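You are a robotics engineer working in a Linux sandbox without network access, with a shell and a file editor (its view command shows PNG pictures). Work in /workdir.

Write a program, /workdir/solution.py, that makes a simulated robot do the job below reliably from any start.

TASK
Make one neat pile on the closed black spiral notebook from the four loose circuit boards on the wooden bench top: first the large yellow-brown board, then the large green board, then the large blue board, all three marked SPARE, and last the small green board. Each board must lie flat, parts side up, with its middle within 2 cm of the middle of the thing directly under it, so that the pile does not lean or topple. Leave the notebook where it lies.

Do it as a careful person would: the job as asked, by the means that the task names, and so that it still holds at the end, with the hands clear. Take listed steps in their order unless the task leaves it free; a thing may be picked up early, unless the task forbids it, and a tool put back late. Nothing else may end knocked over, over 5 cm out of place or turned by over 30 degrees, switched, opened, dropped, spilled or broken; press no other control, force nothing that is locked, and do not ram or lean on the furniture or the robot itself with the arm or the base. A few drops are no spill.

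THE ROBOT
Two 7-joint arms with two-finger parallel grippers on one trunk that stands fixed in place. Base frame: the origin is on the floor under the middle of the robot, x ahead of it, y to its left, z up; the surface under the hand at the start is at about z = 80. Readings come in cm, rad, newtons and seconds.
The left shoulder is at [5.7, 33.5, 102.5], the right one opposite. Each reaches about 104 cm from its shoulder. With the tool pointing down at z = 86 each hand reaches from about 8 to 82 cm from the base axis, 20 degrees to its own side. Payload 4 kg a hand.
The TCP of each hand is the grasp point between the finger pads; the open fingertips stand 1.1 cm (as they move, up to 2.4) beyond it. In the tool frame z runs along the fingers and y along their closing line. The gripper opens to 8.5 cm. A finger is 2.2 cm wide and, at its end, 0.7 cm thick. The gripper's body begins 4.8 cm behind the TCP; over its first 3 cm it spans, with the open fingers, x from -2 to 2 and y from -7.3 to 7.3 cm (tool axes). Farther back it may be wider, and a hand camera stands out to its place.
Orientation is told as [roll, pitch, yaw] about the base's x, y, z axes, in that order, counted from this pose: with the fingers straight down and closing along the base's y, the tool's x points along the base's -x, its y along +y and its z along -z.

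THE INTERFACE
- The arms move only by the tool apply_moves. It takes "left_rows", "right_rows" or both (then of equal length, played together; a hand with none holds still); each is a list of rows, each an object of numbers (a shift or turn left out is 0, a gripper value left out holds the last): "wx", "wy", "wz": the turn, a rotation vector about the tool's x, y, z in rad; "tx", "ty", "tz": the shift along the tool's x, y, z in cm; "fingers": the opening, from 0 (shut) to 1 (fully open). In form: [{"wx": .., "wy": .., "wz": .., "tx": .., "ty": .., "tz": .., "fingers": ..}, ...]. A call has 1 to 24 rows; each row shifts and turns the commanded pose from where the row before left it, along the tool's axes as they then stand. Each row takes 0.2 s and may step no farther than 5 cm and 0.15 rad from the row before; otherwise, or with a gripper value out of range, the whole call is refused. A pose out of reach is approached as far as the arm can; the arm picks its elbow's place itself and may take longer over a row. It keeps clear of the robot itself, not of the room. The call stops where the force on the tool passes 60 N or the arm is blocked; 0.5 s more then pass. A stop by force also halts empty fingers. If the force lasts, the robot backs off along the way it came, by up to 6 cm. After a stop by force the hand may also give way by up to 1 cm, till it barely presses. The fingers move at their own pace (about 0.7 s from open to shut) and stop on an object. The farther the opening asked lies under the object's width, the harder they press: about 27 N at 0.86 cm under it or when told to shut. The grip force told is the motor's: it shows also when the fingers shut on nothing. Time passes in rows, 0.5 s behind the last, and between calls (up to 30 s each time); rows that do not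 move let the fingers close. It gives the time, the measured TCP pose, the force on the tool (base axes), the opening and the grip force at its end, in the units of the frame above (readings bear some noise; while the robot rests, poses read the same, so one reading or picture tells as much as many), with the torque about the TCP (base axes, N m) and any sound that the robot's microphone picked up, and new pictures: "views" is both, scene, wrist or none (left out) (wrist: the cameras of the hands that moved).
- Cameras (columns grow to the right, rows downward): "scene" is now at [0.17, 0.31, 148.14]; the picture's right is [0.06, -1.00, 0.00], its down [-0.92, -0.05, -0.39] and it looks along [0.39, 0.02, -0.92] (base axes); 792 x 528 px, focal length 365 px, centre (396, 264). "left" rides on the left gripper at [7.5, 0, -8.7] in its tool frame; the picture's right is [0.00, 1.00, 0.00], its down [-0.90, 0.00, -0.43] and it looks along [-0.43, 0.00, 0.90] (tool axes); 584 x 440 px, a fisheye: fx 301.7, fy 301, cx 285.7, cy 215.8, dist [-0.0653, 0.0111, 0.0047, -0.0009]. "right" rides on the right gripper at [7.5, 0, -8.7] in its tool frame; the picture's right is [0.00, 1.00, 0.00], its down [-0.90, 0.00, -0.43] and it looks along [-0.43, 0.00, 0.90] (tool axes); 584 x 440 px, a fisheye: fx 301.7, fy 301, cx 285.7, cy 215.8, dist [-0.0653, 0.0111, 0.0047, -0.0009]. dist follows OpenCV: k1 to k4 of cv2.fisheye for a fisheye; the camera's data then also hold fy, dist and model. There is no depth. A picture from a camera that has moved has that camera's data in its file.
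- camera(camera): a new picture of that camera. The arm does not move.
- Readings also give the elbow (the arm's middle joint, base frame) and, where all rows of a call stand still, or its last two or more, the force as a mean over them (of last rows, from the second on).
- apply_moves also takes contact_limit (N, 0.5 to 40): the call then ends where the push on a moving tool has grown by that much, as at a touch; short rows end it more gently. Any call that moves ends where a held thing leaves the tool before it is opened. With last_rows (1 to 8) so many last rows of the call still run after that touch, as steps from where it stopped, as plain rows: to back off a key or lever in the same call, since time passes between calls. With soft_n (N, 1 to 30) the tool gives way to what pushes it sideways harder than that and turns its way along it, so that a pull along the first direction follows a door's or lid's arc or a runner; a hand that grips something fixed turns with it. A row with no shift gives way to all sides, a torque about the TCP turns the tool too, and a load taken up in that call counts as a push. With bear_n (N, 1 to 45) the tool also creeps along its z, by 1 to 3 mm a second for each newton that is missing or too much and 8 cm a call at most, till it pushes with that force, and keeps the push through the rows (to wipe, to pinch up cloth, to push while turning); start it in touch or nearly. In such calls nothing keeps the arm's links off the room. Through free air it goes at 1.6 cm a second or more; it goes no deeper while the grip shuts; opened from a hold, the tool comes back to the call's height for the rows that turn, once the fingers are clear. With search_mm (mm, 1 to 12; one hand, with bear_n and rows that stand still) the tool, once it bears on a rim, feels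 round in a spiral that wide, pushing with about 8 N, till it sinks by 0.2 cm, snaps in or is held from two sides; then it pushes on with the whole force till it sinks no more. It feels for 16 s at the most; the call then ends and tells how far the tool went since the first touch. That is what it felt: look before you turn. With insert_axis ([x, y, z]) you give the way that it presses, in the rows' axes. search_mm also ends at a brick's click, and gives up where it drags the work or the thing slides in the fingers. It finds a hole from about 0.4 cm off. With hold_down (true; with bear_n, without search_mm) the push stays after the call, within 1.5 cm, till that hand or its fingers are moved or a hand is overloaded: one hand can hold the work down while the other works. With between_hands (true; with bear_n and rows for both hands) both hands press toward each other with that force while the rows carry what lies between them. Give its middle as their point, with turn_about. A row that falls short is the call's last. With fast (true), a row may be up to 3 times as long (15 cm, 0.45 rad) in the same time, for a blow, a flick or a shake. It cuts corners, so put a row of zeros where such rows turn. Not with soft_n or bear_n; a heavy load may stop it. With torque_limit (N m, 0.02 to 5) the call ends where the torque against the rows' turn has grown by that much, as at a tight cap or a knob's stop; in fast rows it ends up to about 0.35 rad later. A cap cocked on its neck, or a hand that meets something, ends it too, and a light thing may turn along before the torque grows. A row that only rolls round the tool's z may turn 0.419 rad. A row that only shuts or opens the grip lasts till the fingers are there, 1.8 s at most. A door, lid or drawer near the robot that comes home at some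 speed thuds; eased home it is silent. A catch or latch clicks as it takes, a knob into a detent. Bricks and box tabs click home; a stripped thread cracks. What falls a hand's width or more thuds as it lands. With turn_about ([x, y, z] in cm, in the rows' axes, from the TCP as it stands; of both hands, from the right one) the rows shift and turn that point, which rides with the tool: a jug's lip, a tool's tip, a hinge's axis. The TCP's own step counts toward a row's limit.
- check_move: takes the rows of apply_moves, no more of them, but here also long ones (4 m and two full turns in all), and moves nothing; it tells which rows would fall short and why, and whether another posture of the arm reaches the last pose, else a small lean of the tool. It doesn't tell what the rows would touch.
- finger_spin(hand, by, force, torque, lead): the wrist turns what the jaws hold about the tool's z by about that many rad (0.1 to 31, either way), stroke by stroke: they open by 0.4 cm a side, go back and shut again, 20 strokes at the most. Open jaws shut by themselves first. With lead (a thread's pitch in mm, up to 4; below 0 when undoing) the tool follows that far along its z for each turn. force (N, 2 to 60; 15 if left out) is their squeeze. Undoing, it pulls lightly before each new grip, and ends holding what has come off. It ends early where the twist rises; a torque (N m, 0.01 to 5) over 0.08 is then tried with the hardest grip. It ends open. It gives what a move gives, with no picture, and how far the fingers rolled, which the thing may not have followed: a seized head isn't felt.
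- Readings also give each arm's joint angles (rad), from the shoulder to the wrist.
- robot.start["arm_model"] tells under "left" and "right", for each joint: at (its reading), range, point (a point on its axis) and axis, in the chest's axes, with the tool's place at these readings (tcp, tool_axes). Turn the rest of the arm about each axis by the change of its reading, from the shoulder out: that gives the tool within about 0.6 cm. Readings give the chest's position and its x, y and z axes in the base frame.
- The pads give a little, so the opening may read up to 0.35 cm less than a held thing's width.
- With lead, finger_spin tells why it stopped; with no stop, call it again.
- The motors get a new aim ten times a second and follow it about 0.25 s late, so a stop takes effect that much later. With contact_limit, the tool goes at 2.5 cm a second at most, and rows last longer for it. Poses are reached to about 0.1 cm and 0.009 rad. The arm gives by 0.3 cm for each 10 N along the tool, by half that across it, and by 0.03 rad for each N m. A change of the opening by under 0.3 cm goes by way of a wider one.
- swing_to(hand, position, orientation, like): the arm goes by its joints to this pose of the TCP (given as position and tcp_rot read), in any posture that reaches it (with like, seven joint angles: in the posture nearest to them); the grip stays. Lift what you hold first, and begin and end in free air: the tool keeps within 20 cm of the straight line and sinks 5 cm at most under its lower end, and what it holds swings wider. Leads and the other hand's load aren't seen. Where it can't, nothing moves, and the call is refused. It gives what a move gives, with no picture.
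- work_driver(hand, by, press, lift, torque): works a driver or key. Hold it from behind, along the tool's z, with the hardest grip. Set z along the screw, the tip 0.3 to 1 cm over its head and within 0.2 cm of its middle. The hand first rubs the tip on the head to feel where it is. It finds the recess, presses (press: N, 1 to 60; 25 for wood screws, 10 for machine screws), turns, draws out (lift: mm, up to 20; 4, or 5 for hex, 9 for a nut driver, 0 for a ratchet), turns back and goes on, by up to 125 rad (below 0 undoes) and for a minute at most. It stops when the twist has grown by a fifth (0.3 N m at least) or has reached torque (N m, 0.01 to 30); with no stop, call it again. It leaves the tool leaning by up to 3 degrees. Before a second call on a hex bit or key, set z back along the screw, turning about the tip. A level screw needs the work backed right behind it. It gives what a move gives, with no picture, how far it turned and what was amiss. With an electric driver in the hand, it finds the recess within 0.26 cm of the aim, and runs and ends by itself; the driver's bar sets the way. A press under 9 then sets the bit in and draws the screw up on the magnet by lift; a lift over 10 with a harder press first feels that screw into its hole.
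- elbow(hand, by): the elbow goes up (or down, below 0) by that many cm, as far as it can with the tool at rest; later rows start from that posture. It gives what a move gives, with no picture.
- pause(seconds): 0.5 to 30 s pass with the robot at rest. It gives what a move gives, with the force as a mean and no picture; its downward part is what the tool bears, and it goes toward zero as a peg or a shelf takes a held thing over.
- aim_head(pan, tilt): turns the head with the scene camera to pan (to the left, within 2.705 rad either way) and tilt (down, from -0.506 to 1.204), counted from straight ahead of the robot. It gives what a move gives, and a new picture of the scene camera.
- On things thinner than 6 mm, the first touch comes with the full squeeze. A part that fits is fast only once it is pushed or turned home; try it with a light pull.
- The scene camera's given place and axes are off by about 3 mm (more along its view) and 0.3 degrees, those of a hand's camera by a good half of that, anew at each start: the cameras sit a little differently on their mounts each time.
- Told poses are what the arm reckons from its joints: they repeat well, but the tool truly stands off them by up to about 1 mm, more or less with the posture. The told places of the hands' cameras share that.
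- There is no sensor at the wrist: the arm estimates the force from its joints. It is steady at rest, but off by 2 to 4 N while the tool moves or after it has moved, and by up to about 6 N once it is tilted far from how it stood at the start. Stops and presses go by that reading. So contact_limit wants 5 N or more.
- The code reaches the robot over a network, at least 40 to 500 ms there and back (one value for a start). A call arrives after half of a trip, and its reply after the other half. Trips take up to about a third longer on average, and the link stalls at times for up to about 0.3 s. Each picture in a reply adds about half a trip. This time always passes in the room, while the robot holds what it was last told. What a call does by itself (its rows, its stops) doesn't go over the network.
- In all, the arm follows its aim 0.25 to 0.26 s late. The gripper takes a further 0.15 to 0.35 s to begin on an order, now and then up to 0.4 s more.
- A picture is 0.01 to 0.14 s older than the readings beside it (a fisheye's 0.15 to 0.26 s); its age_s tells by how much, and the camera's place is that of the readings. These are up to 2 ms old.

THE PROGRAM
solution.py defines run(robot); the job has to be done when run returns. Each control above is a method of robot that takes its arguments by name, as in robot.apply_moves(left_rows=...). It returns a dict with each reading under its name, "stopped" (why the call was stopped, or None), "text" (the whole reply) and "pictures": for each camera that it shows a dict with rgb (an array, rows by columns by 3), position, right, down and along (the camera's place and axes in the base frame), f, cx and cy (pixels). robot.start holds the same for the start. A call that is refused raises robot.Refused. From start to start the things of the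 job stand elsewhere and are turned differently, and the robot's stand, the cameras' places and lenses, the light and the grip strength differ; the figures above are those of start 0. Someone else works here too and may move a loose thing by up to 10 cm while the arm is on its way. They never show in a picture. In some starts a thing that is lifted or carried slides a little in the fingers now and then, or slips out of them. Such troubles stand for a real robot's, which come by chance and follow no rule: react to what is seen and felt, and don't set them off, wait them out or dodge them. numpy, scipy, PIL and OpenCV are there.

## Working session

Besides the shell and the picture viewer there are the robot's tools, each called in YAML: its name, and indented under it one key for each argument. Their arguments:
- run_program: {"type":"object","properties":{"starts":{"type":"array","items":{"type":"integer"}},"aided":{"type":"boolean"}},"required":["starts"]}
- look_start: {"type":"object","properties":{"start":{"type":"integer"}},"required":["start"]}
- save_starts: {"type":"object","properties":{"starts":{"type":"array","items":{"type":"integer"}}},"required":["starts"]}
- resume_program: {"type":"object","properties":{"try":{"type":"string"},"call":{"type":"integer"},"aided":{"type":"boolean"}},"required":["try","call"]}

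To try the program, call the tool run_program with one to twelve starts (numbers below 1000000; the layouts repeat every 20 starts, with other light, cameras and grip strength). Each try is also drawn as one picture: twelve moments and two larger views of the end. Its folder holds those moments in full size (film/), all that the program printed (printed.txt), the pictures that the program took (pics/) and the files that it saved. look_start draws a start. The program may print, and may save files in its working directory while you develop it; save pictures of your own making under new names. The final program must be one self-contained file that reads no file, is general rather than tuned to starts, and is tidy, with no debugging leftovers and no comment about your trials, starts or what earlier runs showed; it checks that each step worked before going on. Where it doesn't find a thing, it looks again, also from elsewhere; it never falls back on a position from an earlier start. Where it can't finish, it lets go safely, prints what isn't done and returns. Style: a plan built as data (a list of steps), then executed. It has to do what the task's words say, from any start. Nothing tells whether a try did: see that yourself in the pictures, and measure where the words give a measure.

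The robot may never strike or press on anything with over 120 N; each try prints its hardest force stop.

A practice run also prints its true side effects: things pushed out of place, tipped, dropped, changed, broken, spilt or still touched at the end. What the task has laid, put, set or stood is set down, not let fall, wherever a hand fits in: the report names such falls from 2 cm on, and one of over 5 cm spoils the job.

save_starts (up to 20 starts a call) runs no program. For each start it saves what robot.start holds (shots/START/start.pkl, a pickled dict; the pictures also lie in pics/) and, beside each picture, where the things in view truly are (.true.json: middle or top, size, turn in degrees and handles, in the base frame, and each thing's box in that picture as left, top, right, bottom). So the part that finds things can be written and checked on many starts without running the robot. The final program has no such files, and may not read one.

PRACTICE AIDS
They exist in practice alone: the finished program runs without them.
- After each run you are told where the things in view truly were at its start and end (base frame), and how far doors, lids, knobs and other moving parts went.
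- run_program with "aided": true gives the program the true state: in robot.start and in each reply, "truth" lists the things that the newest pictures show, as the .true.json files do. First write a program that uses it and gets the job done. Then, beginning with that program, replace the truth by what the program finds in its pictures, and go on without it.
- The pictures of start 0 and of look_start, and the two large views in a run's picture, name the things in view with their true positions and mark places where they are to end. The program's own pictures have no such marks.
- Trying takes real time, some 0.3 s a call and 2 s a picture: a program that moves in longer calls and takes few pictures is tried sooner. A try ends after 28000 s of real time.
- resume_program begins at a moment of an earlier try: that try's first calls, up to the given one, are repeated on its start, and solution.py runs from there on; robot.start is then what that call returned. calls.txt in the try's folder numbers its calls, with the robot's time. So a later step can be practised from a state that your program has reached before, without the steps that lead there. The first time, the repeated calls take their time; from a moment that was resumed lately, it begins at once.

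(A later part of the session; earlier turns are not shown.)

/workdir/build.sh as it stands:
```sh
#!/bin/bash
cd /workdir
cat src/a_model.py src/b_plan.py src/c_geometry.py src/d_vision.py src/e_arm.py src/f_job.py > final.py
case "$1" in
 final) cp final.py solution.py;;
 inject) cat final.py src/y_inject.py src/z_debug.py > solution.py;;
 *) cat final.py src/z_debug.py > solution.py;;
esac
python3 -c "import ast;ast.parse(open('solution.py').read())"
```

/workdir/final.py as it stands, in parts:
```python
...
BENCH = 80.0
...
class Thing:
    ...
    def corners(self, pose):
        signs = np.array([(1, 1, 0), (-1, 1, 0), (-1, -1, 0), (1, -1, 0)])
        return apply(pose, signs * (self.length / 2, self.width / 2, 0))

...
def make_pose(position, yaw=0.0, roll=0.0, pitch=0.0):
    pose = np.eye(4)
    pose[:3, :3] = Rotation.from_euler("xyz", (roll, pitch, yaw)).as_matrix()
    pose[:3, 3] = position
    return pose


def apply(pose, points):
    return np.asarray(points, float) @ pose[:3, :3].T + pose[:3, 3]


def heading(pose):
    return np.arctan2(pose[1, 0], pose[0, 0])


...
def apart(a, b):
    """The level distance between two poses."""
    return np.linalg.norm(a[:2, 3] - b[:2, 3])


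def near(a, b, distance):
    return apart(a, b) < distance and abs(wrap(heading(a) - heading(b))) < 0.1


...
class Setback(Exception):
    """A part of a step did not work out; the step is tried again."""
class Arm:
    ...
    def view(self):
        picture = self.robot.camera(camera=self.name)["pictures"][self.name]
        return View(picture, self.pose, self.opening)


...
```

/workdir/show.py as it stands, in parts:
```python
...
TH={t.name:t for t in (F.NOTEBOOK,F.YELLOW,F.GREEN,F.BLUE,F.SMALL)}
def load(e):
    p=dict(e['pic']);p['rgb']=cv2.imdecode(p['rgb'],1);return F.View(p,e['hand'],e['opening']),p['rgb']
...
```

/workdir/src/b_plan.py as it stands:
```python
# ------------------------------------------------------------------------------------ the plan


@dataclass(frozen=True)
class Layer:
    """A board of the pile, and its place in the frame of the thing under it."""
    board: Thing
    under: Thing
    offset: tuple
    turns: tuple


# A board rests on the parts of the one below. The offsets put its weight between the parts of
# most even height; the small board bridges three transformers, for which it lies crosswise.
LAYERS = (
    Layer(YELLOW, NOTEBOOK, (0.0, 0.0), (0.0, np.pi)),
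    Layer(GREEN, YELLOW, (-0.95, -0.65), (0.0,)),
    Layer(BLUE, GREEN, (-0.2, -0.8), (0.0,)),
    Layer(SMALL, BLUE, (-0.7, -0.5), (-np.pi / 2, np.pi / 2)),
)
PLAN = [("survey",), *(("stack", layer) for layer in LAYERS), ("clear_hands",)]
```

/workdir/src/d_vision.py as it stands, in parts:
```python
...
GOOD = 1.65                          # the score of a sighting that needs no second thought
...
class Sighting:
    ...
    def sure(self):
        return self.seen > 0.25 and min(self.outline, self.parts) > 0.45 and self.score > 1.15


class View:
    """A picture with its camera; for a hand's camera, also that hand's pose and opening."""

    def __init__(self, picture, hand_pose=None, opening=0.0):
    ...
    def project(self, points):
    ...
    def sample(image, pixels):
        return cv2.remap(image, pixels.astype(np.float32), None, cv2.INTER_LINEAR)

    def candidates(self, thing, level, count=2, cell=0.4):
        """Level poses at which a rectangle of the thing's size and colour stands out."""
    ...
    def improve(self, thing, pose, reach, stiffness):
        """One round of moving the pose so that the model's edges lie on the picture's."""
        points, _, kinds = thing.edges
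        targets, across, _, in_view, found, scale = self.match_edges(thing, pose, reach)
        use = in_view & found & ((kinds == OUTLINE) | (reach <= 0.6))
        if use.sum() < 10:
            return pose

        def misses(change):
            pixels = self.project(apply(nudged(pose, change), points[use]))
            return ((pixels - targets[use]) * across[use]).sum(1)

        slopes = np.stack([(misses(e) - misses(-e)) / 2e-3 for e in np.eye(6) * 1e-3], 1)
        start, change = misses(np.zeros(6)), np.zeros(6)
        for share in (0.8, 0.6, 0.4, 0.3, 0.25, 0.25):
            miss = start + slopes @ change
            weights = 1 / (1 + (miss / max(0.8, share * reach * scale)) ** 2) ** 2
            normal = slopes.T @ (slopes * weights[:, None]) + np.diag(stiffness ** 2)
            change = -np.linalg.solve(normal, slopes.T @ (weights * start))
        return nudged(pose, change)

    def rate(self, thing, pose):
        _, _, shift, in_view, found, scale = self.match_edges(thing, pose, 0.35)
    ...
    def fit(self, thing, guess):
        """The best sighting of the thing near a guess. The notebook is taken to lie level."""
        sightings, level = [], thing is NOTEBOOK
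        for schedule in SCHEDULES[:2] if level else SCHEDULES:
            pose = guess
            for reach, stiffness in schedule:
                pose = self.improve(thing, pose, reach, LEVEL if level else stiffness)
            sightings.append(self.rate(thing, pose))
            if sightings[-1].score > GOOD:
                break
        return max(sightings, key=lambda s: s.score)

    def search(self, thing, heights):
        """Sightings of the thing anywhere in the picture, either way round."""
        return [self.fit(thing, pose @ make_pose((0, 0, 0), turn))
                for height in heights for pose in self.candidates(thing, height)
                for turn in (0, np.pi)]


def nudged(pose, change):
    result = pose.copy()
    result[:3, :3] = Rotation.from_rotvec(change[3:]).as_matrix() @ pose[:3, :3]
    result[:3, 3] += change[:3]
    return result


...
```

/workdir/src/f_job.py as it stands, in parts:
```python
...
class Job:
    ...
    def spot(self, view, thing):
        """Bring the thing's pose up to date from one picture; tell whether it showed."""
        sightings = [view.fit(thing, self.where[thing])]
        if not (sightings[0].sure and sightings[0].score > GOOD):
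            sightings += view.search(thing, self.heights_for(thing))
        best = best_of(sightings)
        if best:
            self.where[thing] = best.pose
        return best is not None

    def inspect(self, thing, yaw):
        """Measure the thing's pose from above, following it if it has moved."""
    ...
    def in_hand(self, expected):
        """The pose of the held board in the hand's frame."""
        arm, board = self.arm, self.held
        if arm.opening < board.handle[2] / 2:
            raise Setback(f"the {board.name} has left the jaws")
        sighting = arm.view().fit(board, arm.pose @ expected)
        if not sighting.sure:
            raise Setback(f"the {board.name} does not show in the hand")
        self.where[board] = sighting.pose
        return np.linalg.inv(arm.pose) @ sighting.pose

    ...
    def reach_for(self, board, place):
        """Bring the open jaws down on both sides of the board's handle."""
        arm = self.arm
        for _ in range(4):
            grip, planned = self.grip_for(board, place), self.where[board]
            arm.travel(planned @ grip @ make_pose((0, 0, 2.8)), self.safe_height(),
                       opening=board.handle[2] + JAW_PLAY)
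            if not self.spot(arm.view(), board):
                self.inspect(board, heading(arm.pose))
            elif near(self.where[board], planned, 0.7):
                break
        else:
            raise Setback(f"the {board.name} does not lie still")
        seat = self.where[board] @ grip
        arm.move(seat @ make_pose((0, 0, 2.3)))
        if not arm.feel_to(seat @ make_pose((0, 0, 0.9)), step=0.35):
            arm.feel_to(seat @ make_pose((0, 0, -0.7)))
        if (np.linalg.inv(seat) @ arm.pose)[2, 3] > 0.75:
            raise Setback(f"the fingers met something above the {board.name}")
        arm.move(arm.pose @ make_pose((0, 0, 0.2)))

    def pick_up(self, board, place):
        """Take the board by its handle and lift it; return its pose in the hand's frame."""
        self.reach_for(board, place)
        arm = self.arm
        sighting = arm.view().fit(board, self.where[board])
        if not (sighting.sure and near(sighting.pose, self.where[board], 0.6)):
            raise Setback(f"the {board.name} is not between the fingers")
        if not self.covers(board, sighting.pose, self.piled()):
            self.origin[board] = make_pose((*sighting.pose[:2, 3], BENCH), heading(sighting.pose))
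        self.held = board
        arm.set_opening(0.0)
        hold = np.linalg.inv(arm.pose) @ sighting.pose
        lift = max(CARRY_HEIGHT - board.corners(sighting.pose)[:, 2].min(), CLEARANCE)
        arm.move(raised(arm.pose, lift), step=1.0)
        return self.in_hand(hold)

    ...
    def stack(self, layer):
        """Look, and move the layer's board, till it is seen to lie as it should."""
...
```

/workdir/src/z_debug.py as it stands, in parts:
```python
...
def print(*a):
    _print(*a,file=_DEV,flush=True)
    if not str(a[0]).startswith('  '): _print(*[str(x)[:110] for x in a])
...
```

View /workdir/pics/b.png

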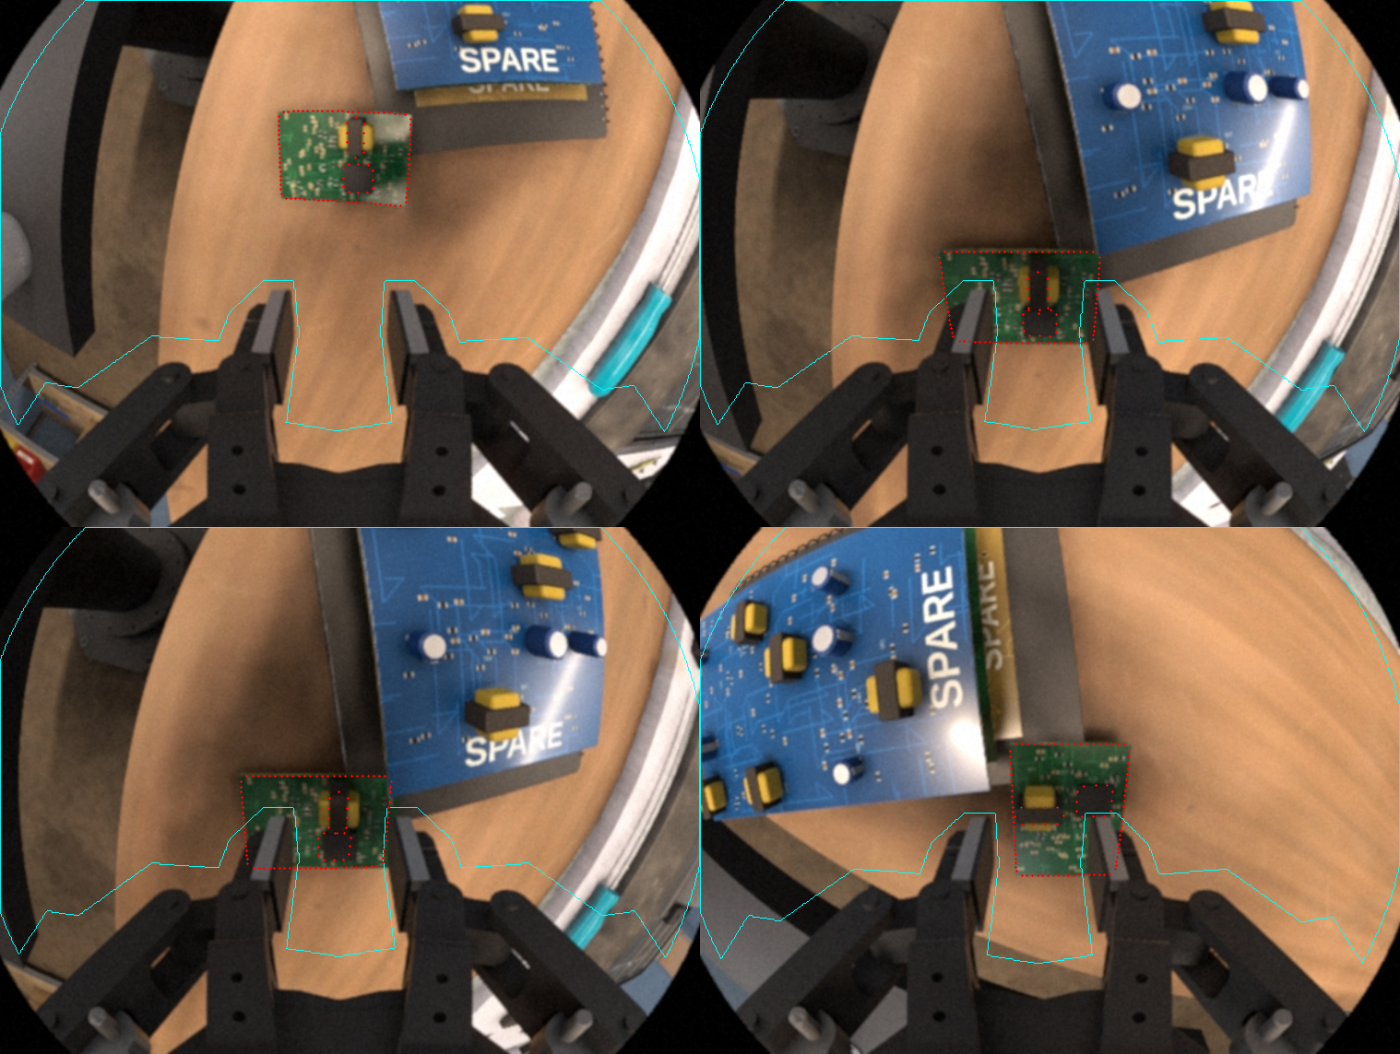

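```bash
cd /workdir && python3 - <<'EOF'
import re
def sub(path, old, new):
    s=open(path).read(); assert s.count(old)==1,(path,old,s.count(old)); open(path,'w').write(s.replace(old,new))
V='src/d_vision.py'; J='src/f_job.py'
sub(V,'''        return self.seen > 0.25 and min(self.outline, self.parts) > 0.45 and self.score > 1.15
''','''        return self.seen > 0.25 and min(self.outline, self.parts) > 0.45 and self.score > 1.15

    def confirms(self, pose):
        """Whether the thing shows where it was expected, for which its outline is proof enough."""
        return (self.sure or self.seen > 0.25 and self.outline > 0.8) and near(self.pose, pose, 0.7)
''')
sub(V,'''        return nudged(pose, change)

    def rate(''','''        return self.above_bench(thing, nudged(pose, change))

    def above_bench(self, thing, pose):
        """The pose, drawn up along the line of sight if it would lie inside the bench."""
        depth = max(0.0, BENCH - 0.6 - thing.corners(pose)[:, 2].min())
        sight = self.camera["position"] - pose[:3, 3]
        return make_pose(sight * depth / sight[2]) @ pose

    def rate(''')
sub(V,'''        return max(sightings, key=lambda s: s.score)

    def search(self, thing, heights):
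        """Sightings of the thing anywhere in the picture, either way round."""
        return [self.fit(thing, pose @ make_pose((0, 0, 0), turn))
                for height in heights for pose in self.candidates(thing, height)
                for turn in (0, np.pi)]
''','''        return max(sightings, key=lambda s: s.score - 0.1 * np.linalg.norm((s.pose - guess)[:3, 3]))

    def either_way(self, thing, guess):
        return [self.fit(thing, guess @ make_pose((0, 0, 0), turn)) for turn in (0, np.pi)]

    def search(self, thing, heights):
        """Sightings of the thing anywhere in the picture."""
        return [sighting for height in heights for pose in self.candidates(thing, height)
                for sighting in self.either_way(thing, pose)]
''')
sub(J,'''        sightings = [view.fit(thing, self.where[thing])]
        if not (sightings[0].sure and sightings[0].score > GOOD):
''','''        sightings = view.either_way(thing, self.where[thing])
        if not any(s.sure and s.score > GOOD for s in sightings):
''')
sub(J,'''        if not sighting.sure:
            raise Setback(f"the {board.name} does not show in the hand")''','''        if not (sighting.sure or sighting.confirms(arm.pose @ expected)):
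            raise Setback(f"the {board.name} does not show in the hand")''')
sub(J,'''            if not self.spot(arm.view(), board):
                self.inspect(board, heading(arm.pose))
            elif near(self.where[board], planned, 0.7):
                break
        else:
            raise Setback(f"the {board.name} does not lie still")
        seat = self.where[board] @ grip
''','''            sighting = arm.view().fit(board, planned)
            if sighting.confirms(planned):
                break
            self.inspect(board, heading(arm.pose))
        else:
            raise Setback(f"the {board.name} does not lie still")
        self.where[board] = sighting.pose
        seat = sighting.pose @ grip
''')
sub(J,'''        if not (sighting.sure and near(sighting.pose, self.where[board], 0.6)):''','''        if not sighting.confirms(self.where[board]):''')
EOF
./build.sh inject
cat > ev2.py <<'EOF'
# rim check: where does the covered board lie, from the colour that shows around the cover
from show import *
import glob,collections
def rim(v,thing,pose,cover,cover_pose,cell=0.1,pen=0.004):
    xs,ys=(np.arange(-int(s/2/cell)-40,int(s/2/cell)+41)*cell for s in (thing.length,thing.width))
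    grid=np.stack(np.meshgrid(xs,ys,[thing.face],indexing='ij'),-1)[:,:,0]
    pixels=v.project(F.apply(pose,grid))
    free=v.free.copy()
    pts,_,kinds=cover.edges
    out=v.project(np.vstack([F.apply(cover_pose,pts),cover.corners(cover_pose)]))
    cv2.fillConvexPoly(free,cv2.convexHull(np.int32(out.round())),0)
    ev=2*v.colours[thing.colour]-sum(v.colours.values())
    ev=v.sample(ev*free,pixels)
    sc=cv2.blur(ev,(int(thing.width/cell)|1,int(thing.length/cell)|1))
    sc=sc-pen*np.hypot(grid[...,0],grid[...,1]); sc[np.abs(grid[...,:2]).max(-1)>3.5]=-9
    i=np.unravel_index(sc.argmax(),sc.shape)
    return pose@F.make_pose((*grid[i][:2],0)),ev
if __name__=='__main__':
  rng=np.random.default_rng(0); st=collections.defaultdict(list); ims=[]
  for run in sys.argv[1:]:
   for f in sorted(glob.glob(f'runs/{run}*/log.pkl')):
    for i,e in enumerate(pickle.load(open(f,'rb'))):
        cb=[x for x in e['fits'] if x[5][0]=='check_base']
        if not cb: continue
        under=TH[cb[0][0]]; up=cb[0][1]
        top=[x for x in e['fits'] if x[0]!=cb[0][0]][0]; cover=TH[top[0]]; cp=top[4]
        v,rgb=load(e)
        for k in range(4):
            d=rng.uniform(-1.5,1.5,2)*(k>0)
            p,ev=rim(v,under,F.make_pose((*d,0))@up,cover,cp)
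            st[under.name,k>0].append(F.apart(p,up))
            if F.apart(p,up)>0.5: print(f,i,under.name,d.round(1),(p-up)[:2,3].round(2))
            if k==0 and len(ims)<24: ims.append(np.uint8((ev+1).clip(0,2)*127))
  for k,a in sorted(st.items()): print(k,len(a),np.percentile(a,[50,90,100]).round(2))
  Image.fromarray(np.vstack([np.hstack(ims[i:i+8]) for i in range(0,24,8)])).save('pics/b.png')
EOF
python3 ev2.py 009 010 011 012
```

```text
runs/009_start4/log.pkl 36 large green board [ 1.3 -0.4] [ 0.51 -0.02]
runs/009_start5/log.pkl 29 large green board [-0.8 -1.3] [-0.11 -0.53]
runs/009_start5/log.pkl 29 large green board [-0.3 -0.9] [-0.06 -0.56]
runs/009_start6/log.pkl 29 large green board [0.1 0.9] [-0.2   0.73]
runs/009_start6/log.pkl 29 large green board [-0.3  0.7] [-0.26  0.7 ]
runs/009_start6/log.pkl 29 large green board [0.6 1.3] [-0.23  0.82]
runs/010_start10/log.pkl 29 large green board [-0.2  1.3] [-0.53  0.6 ]
runs/010_start10/log.pkl 29 large green board [-1.4  0.7] [-1.13  0.37]
runs/010_start12/log.pkl 29 large green board [ 1.3 -1.1] [ 0.63 -0.94]
runs/010_start12/log.pkl 29 large green board [ 1.1 -1.3] [ 0.68 -0.94]
runs/010_start7/log.pkl 29 large green board [1.3 0.7] [1.06 0.46]
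runs/010_start7/log.pkl 29 large green board [ 1.1 -0.8] [ 1.   -0.55]
runs/011_start13/log.pkl 32 large green board [1.2 0.2] [0.7  0.03]
runs/011_start14/log.pkl 29 large green board [ 1.2 -1.2] [ 0.52 -0.03]
runs/011_start16/log.pkl 29 large green board [-0.8  0.7] [-0.82  0.3 ]
runs/011_start2/log.pkl 29 large green board [0.  0.9] [0.36 0.48]
runs/012_start0/log.pkl 43 large green board [-0.2  1. ] [-0.37  0.63]
runs/012_start0/log.pkl 43 large green board [-1.3  1.1] [-0.43  0.72]
runs/012_start2/log.pkl 43 large green board [0.5 0.5] [0.4  0.52]
runs/012_start2/log.pkl 68 large blue board [ 0. -0.] [-0.13  0.71]
runs/012_start2/log.pkl 68 large blue board [ 0.8 -0. ] [-0.22  0.71]
runs/012_start2/log.pkl 68 large blue board [ 0.6 -0.5] [-0.16  0.66]
runs/012_start2/log.pkl 68 large blue board [ 1.2 -0.7] [-0.17  0.74]
runs/012_start3/log.pkl 38 large green board [-0.7  1.3] [-0.45  0.75]
runs/012_start6/log.pkl 37 large green board [1.1 1.2] [-0.22  0.78]
runs/012_start7/log.pkl 38 large green board [0.2 0.9] [0.11 0.59]
('large blue board', False) 28 [0.   0.1  0.72]
('large blue board', True) 84 [0.07 0.11 0.76]
('large green board', False) 29 [0.1  0.15 0.2 ]
('large green board', True) 87 [0.27 0.82 1.19]
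('large yellow-brown board', False) 28 [0.   0.1  0.22]
('large yellow-brown board', True) 84 [0.06 0.14 0.27]
```

View /workdir/pics/b.png

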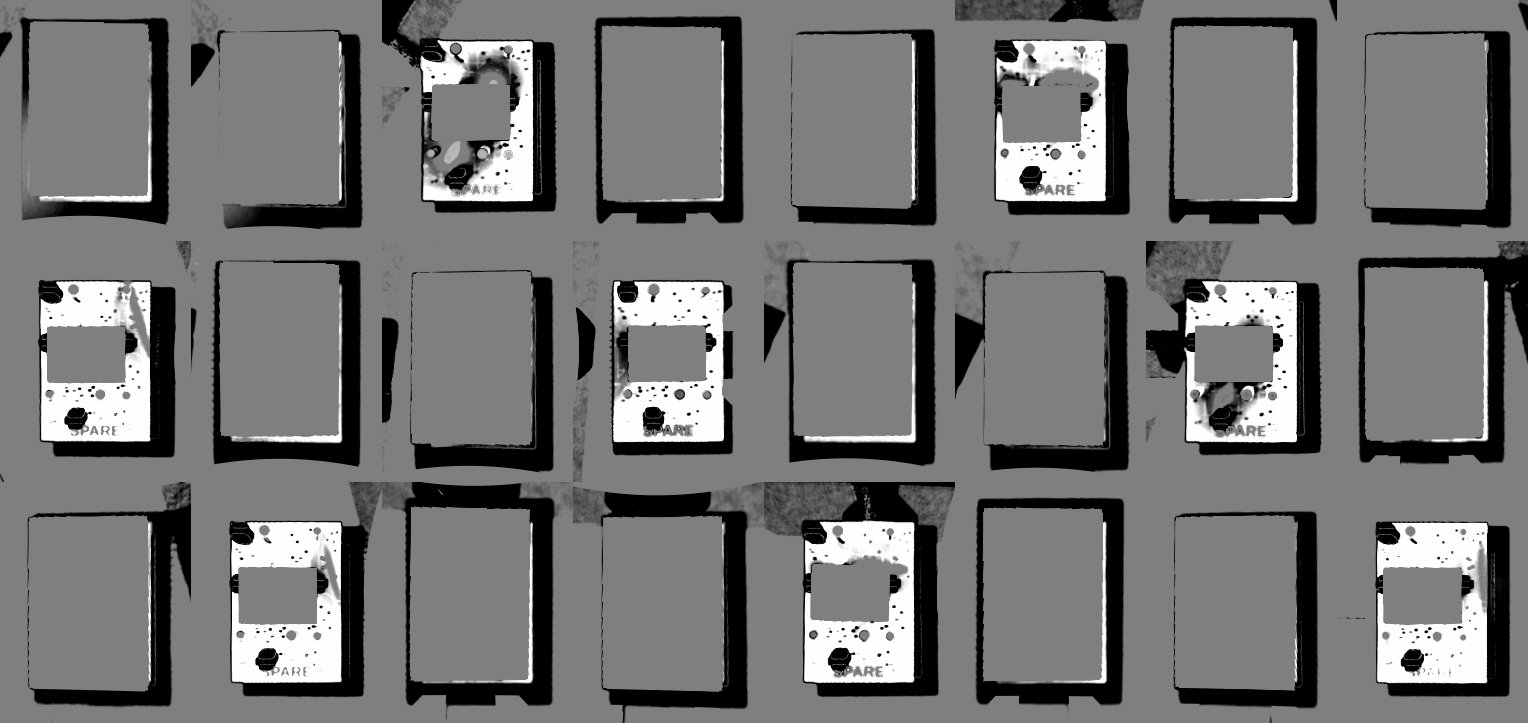

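```bash
cd /workdir && grep -E "blue|INJ|green +seen|yello" runs/012_start2/dev.txt | grep -vE "hold|search" | sed -n '8,60p' | cut -c1-160
```

```text
  v11 c32 t50 spot/inspect   yello  seen 1.00 o 1.00 p 0.97 @ 47.0   2.0 81.57   67 t0.3 err  0.13  0.25  0.27 yaw -0.1 tilt 0.3/0
  v12 c36 t63 spot/inspect   yello  seen 1.00 o 1.00 p 1.00 @ 46.9   1.9 81.15   67 t0.2 err  0.03  0.12 -0.15 yaw  0.1 tilt 0.2/0
  v13 c38 t66 spot/inspect   green  seen 1.00 o 1.00 p 0.98 @ 48.7  25.1 79.74   -0 t0.5 err  0.03 -0.05 -0.30 yaw -0.1 tilt 0.5/0
  v14 c40 t69 spot/reach_for green  seen 0.72 o 0.98 p 0.91 @ 48.8  25.2 79.80   -0 t0.3 err  0.05 -0.02 -0.24 yaw -0.0 tilt 0.3/0
  v15 c45 t76 pick_up/transfer green  seen 0.68 o 0.93 p 0.91 @ 48.7  25.2 79.80   -0 t0.2 err  0.05 -0.04 -0.24 yaw -0.1 tilt 0.2/0
  v16 c48 t80 in_hand/_inh   green  seen 0.64 o 0.96 p 0.85 @ 48.7  25.2 82.78   -0 t0.2 err  0.05 -0.03 -0.16 yaw -0.1 tilt 0.2/0
  v17 c50 t82 in_hand/_inh   green  seen 0.62 o 0.96 p 0.77 @ 47.1  19.5 82.82   -0 t0.4 err  0.04 -0.05 -0.22 yaw -0.1 tilt 0.4/0
  v18 c52 t87 in_hand/_inh   green  seen 0.61 o 0.98 p 0.77 @ 47.0   0.9 84.72   67 t0.5 err  0.03  0.11 -0.12 yaw -0.2 tilt 0.5/0
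  v19 c55 t92 in_hand/_inh   green  seen 0.61 o 0.98 p 0.77 @ 47.2   0.7 82.99   67 t1.5 err -0.06  0.09 -0.05 yaw  0.2 tilt 1.5/2
  v20 c60 t98 spot/inspect   green  seen 1.00 o 1.00 p 0.99 @ 47.2   0.7 82.79   67 t2.7 err -0.04  0.13 -0.25 yaw  0.2 tilt 2.7/2
  v20 c60 t98 check_base/stack yello  seen 1.00 o 0.94 p 0.16 @ 47.1   0.9 83.30   67 t2.4 err -0.07  0.31  0.30 yaw  0.3 tilt 2.4/2
  v21 c62 t100 spot/inspect   green  seen 1.00 o 1.00 p 1.00 @ 47.2   0.7 82.81   67 t2.9 err -0.04  0.11 -0.23 yaw  0.2 tilt 2.9/2
  v22 c64 t105 spot/inspect   blue   seen 1.00 o 0.99 p 0.88 @ 49.3  62.6 79.73   -0 t0.5 err  0.02 -0.07 -0.29 yaw -0.1 tilt 0.5/0
  v23 c66 t107 spot/reach_for blue   seen 0.72 o 0.90 p 0.87 @ 49.3  62.7 79.79   -0 t0.1 err  0.05 -0.04 -0.24 yaw -0.1 tilt 0.1/0
  v24 c71 t115 pick_up/transfer blue   seen 0.62 o 0.91 p 0.88 @ 49.4  62.7 79.80   -0 t0.1 err  0.07 -0.04 -0.23 yaw -0.1 tilt 0.1/0
  v25 c74 t118 in_hand/_inh   blue   seen 0.64 o 0.91 p 0.91 @ 49.4  62.7 82.81   -0 t0.2 err  0.07 -0.03 -0.21 yaw -0.2 tilt 0.2/0
  v26 c76 t123 in_hand/_inh   blue   seen 0.64 o 0.91 p 0.85 @ 47.7  19.3 82.73   -0 t0.2 err  0.00 -0.06 -0.19 yaw -0.2 tilt 0.2/0
INJECT large blue board 0.65 row 7 of 19 opening 0.00
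  v30 c89 t143 spot/inspect   blue   seen 1.00 o 0.98 p 0.93 @ 42.0  13.4 81.12   14 t10.8 err  0.08 -0.06 -0.22 yaw  0.2 tilt 10.8/11
  v30 c89 t143 check_base/stack green  seen 1.00 o 0.88 p 0.95 @ 47.1   0.7 82.91   67 t6.6 err -0.02 -0.03 -0.14 yaw  0.0 tilt 6.6/7
  v31 c91 t146 spot/reach_for blue   seen 0.72 o 0.94 p 0.85 @ 42.0  13.4 81.16   14 t10.6 err  0.10 -0.04 -0.18 yaw  0.3 tilt 10.6/11
  v32 c96 t153 pick_up/transfer blue   seen 0.62 o 0.91 p 0.85 @ 42.0  13.4 81.16   14 t10.5 err  0.11 -0.03 -0.18 yaw  0.3 tilt 10.5/11
  v33 c99 t156 in_hand/_inh   blue   seen 0.64 o 0.91 p 0.83 @ 42.0  13.5 84.11   15 t10.7 err  0.12 -0.02 -0.13 yaw  0.5 tilt 10.7/10
  v37 c109 t173 spot/inspect   blue   seen 1.00 o 0.98 p 0.90 @ 43.1  14.5 81.05    8 t12.6 err -0.02 -0.05 -0.20 yaw -0.2 tilt 12.6/12
  v37 c109 t173 check_base/stack green  seen 1.00 o 0.93 p 0.98 @ 47.1   0.7 82.90   66 t5.2 err -0.05 -0.03 -0.14 yaw -0.5 tilt 5.2/5
  v38 c111 t175 spot/reach_for blue   seen 0.70 o 0.94 p 0.84 @ 43.2  14.5 81.11    8 t12.7 err  0.02 -0.04 -0.14 yaw -0.2 tilt 12.7/12
  v39 c116 t182 pick_up/transfer blue   seen 0.66 o 0.91 p 0.84 @ 43.2  14.5 81.11    8 t12.7 err  0.03 -0.03 -0.13 yaw -0.1 tilt 12.7/13
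  v40 c119 t186 in_hand/_inh   blue   seen 0.64 o 0.91 p 0.87 @ 43.1  14.5 84.12    8 t12.7 err  0.10  0.03 -0.23 yaw  0.0 tilt 12.7/12
  v41 c121 t190 in_hand/_inh   blue   seen 0.61 o 0.91 p 0.87 @ 47.8   0.5 86.59   67 t0.5 err -0.02  0.17 -0.13 yaw -0.5 tilt 0.5/0
  v42 c124 t196 in_hand/_inh   blue   seen 0.62 o 0.91 p 0.87 @ 47.7   0.2 84.58   67 t0.5 err  0.01  0.15 -0.15 yaw -0.4 tilt 0.5/1
  v43 c129 t202 spot/inspect   blue   seen 1.00 o 1.00 p 0.91 @ 47.7   0.3 84.52   67 t0.5 err  0.03  0.09 -0.21 yaw -0.4 tilt 0.5/1
  v43 c129 t202 check_base/stack green  seen 1.00 o 0.84 p 0.20 @ 47.7   0.4 84.88   66 t4.3 err  0.02  0.31  0.14 yaw -1.1 tilt 4.3/1
  v44 c133 t213 spot/inspect   blue   seen 1.00 o 0.95 p 0.90 @ 47.6   0.2 84.95   67 t0.7 err -0.08  0.00  0.23 yaw -0.3 tilt 0.7/1
  v53 c158 t252 spot/inspect   blue   seen 1.00 o 0.97 p 0.91 @ 47.6   0.2 84.97   67 t0.6 err -0.07  0.03  0.24 yaw -0.3 tilt 0.6/1
INJECT small green board 0.5 row 4 of 12 opening 0.00
  v62 c185 t292 check_base/stack blue   seen 0.50 o 0.95 p 0.84 @ 47.7   0.3 84.88   67 t0.7 err  0.01  0.09  0.16 yaw -0.3 tilt 0.7/1
  v68 c205 t320 check_base/stack blue   seen 1.00 o 0.95 p 0.79 @ 47.5   1.0 84.93   66 t0.8 err -0.11  0.08  0.20 yaw  0.5 tilt 0.8/1
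  v74 c225 t347 check_base/stack blue   seen 1.00 o 0.95 p 0.74 @ 47.5   1.0 84.97   66 t0.8 err -0.08  0.08  0.24 yaw -0.5 tilt 0.8/1
```

```bash
cd /workdir && sed -n '/INJECT small/,$p' runs/012_start2/dev.txt | cut -c1-160; python3 show.py 012_start2 62 63 64 65 66 67
```

```text
INJECT small green board 0.5 row 4 of 12 opening 0.00
Setback: injected drop
  rest right True [-0.822, 0.52, -1.251, 1.415, 0.496, 1.55, 2.747] None
  v62 c185 t292 spot/inspect   small  seen 1.00 o 0.92 p 0.82 @ 50.8 -11.7 81.04  -23 t16.2 err -0.02  0.01  0.09 yaw -0.3 tilt 16.2/16
  v62 c185 t292 check_base/stack blue   seen 0.50 o 0.95 p 0.84 @ 47.7   0.3 84.88   67 t0.7 err  0.01  0.09  0.16 yaw -0.3 tilt 0.7/1
  v63 c187 t294 spot/reach_for small  seen 0.84 o 0.90 p 0.79 @ 50.8 -11.7 81.13  -23 t15.4 err -0.01  0.00  0.18 yaw -0.2 tilt 15.4/16
  v64 c192 t302 pick_up/transfer small  seen 0.79 o 0.88 p 0.71 @ 50.8 -11.8 81.10  -23 t15.4 err  0.03 -0.04  0.15 yaw -0.5 tilt 15.4/16
  v65 c195 t306 in_hand/_inh   small  seen 0.63 o 0.93 p 0.74 @ 50.8 -11.8 83.78  -23 t15.4 err  0.03  0.06  0.13 yaw -0.6 tilt 15.4/16
  hold small green handle at 0.08 0.00 -0.10 tilt 0.2 yaw 0.5 w 1.93
  v66 c197 t309 in_hand/_inh   small  seen 0.63 o 0.96 p 0.77 @ 47.9  -0.4 88.28  -23 t2.1 err -0.15  0.04  0.16 yaw -0.1 tilt 2.1/1
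  hold small green handle at -0.02 0.01 0.02 tilt 2.1 yaw 0.8 w 1.93
  v67 c200 t314 in_hand/_inh   small  seen 0.63 o 1.00 p 0.80 @ 47.9  -0.6 86.61  -23 t1.2 err -0.13  0.06  0.19 yaw  0.7 tilt 1.2/1
  hold small green handle at -0.04 -0.01 0.05 tilt 1.1 yaw 1.0 w 1.93
  v68 c205 t320 spot/inspect   small  seen 1.00 o 0.97 p 0.68 @ 47.9  -0.6 86.54  -24 t1.1 err -0.12  0.02  0.22 yaw  0.2 tilt 1.1/1
  v68 c205 t320 search/spot    small  seen 1.00 o 0.97 p 0.64 @ 47.9  -0.6 86.54  -24 t1.2 err -0.12  0.02  0.22 yaw  0.2 tilt 1.2/1
  v68 c205 t320 check_base/stack blue   seen 1.00 o 0.95 p 0.79 @ 47.5   1.0 84.93   66 t0.8 err -0.11  0.08  0.20 yaw  0.5 tilt 0.8/1
  v69 c207 t322 spot/reach_for small  seen 0.83 o 1.00 p 0.74 @ 47.8  -0.6 86.62  -24 t0.8 err -0.18  0.03  0.30 yaw  0.4 tilt 0.8/1
  v70 c212 t330 pick_up/transfer small  seen 0.79 o 0.94 p 0.75 @ 47.9  -0.6 86.59  -24 t2.4 err -0.13  0.02  0.27 yaw -0.2 tilt 2.4/1
  v71 c215 t334 in_hand/_inh   small  seen 0.62 o 1.00 p 0.80 @ 47.8  -0.6 88.18  -24 t0.4 err -0.08  0.03  0.26 yaw  0.4 tilt 0.4/1
  hold small green handle at 0.08 -0.00 -0.06 tilt 0.4 yaw -0.2 w 1.88
  v72 c217 t336 in_hand/_inh   small  seen 0.62 o 0.94 p 0.75 @ 47.7   0.1 88.28  -25 t0.0 err -0.08  0.01  0.26 yaw  0.5 tilt 0.0/1
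  hold small green handle at 0.09 -0.02 -0.07 tilt 0.2 yaw -0.2 w 1.88
  v73 c220 t341 in_hand/_inh   small  seen 0.62 o 1.00 p 0.80 @ 47.8   0.2 86.60  -24 t5.0 err -0.01  0.13  0.28 yaw  0.8 tilt 5.0/1
  hold small green handle at 0.15 0.05 -0.15 tilt 4.5 yaw 0.1 w 1.88
  v74 c225 t347 spot/inspect   small  seen 1.00 o 1.00 p 0.86 @ 47.7   0.1 86.60  -25 t1.0 err -0.05  0.03  0.28 yaw  0.2 tilt 1.0/1
  v74 c225 t347 check_base/stack blue   seen 1.00 o 0.95 p 0.74 @ 47.5   1.0 84.97   66 t0.8 err -0.08  0.08  0.24 yaw -0.5 tilt 0.8/1
  rest right True [-0.826, 0.518, -1.248, 1.415, 0.489, 1.548, 2.752] None
The four boards are piled on the notebook.
END 0.14 t0 z82.2 | 0.81 t2 z83.9 | 0.61 t1 z85.6 | 0.82 t1 z87.1
```

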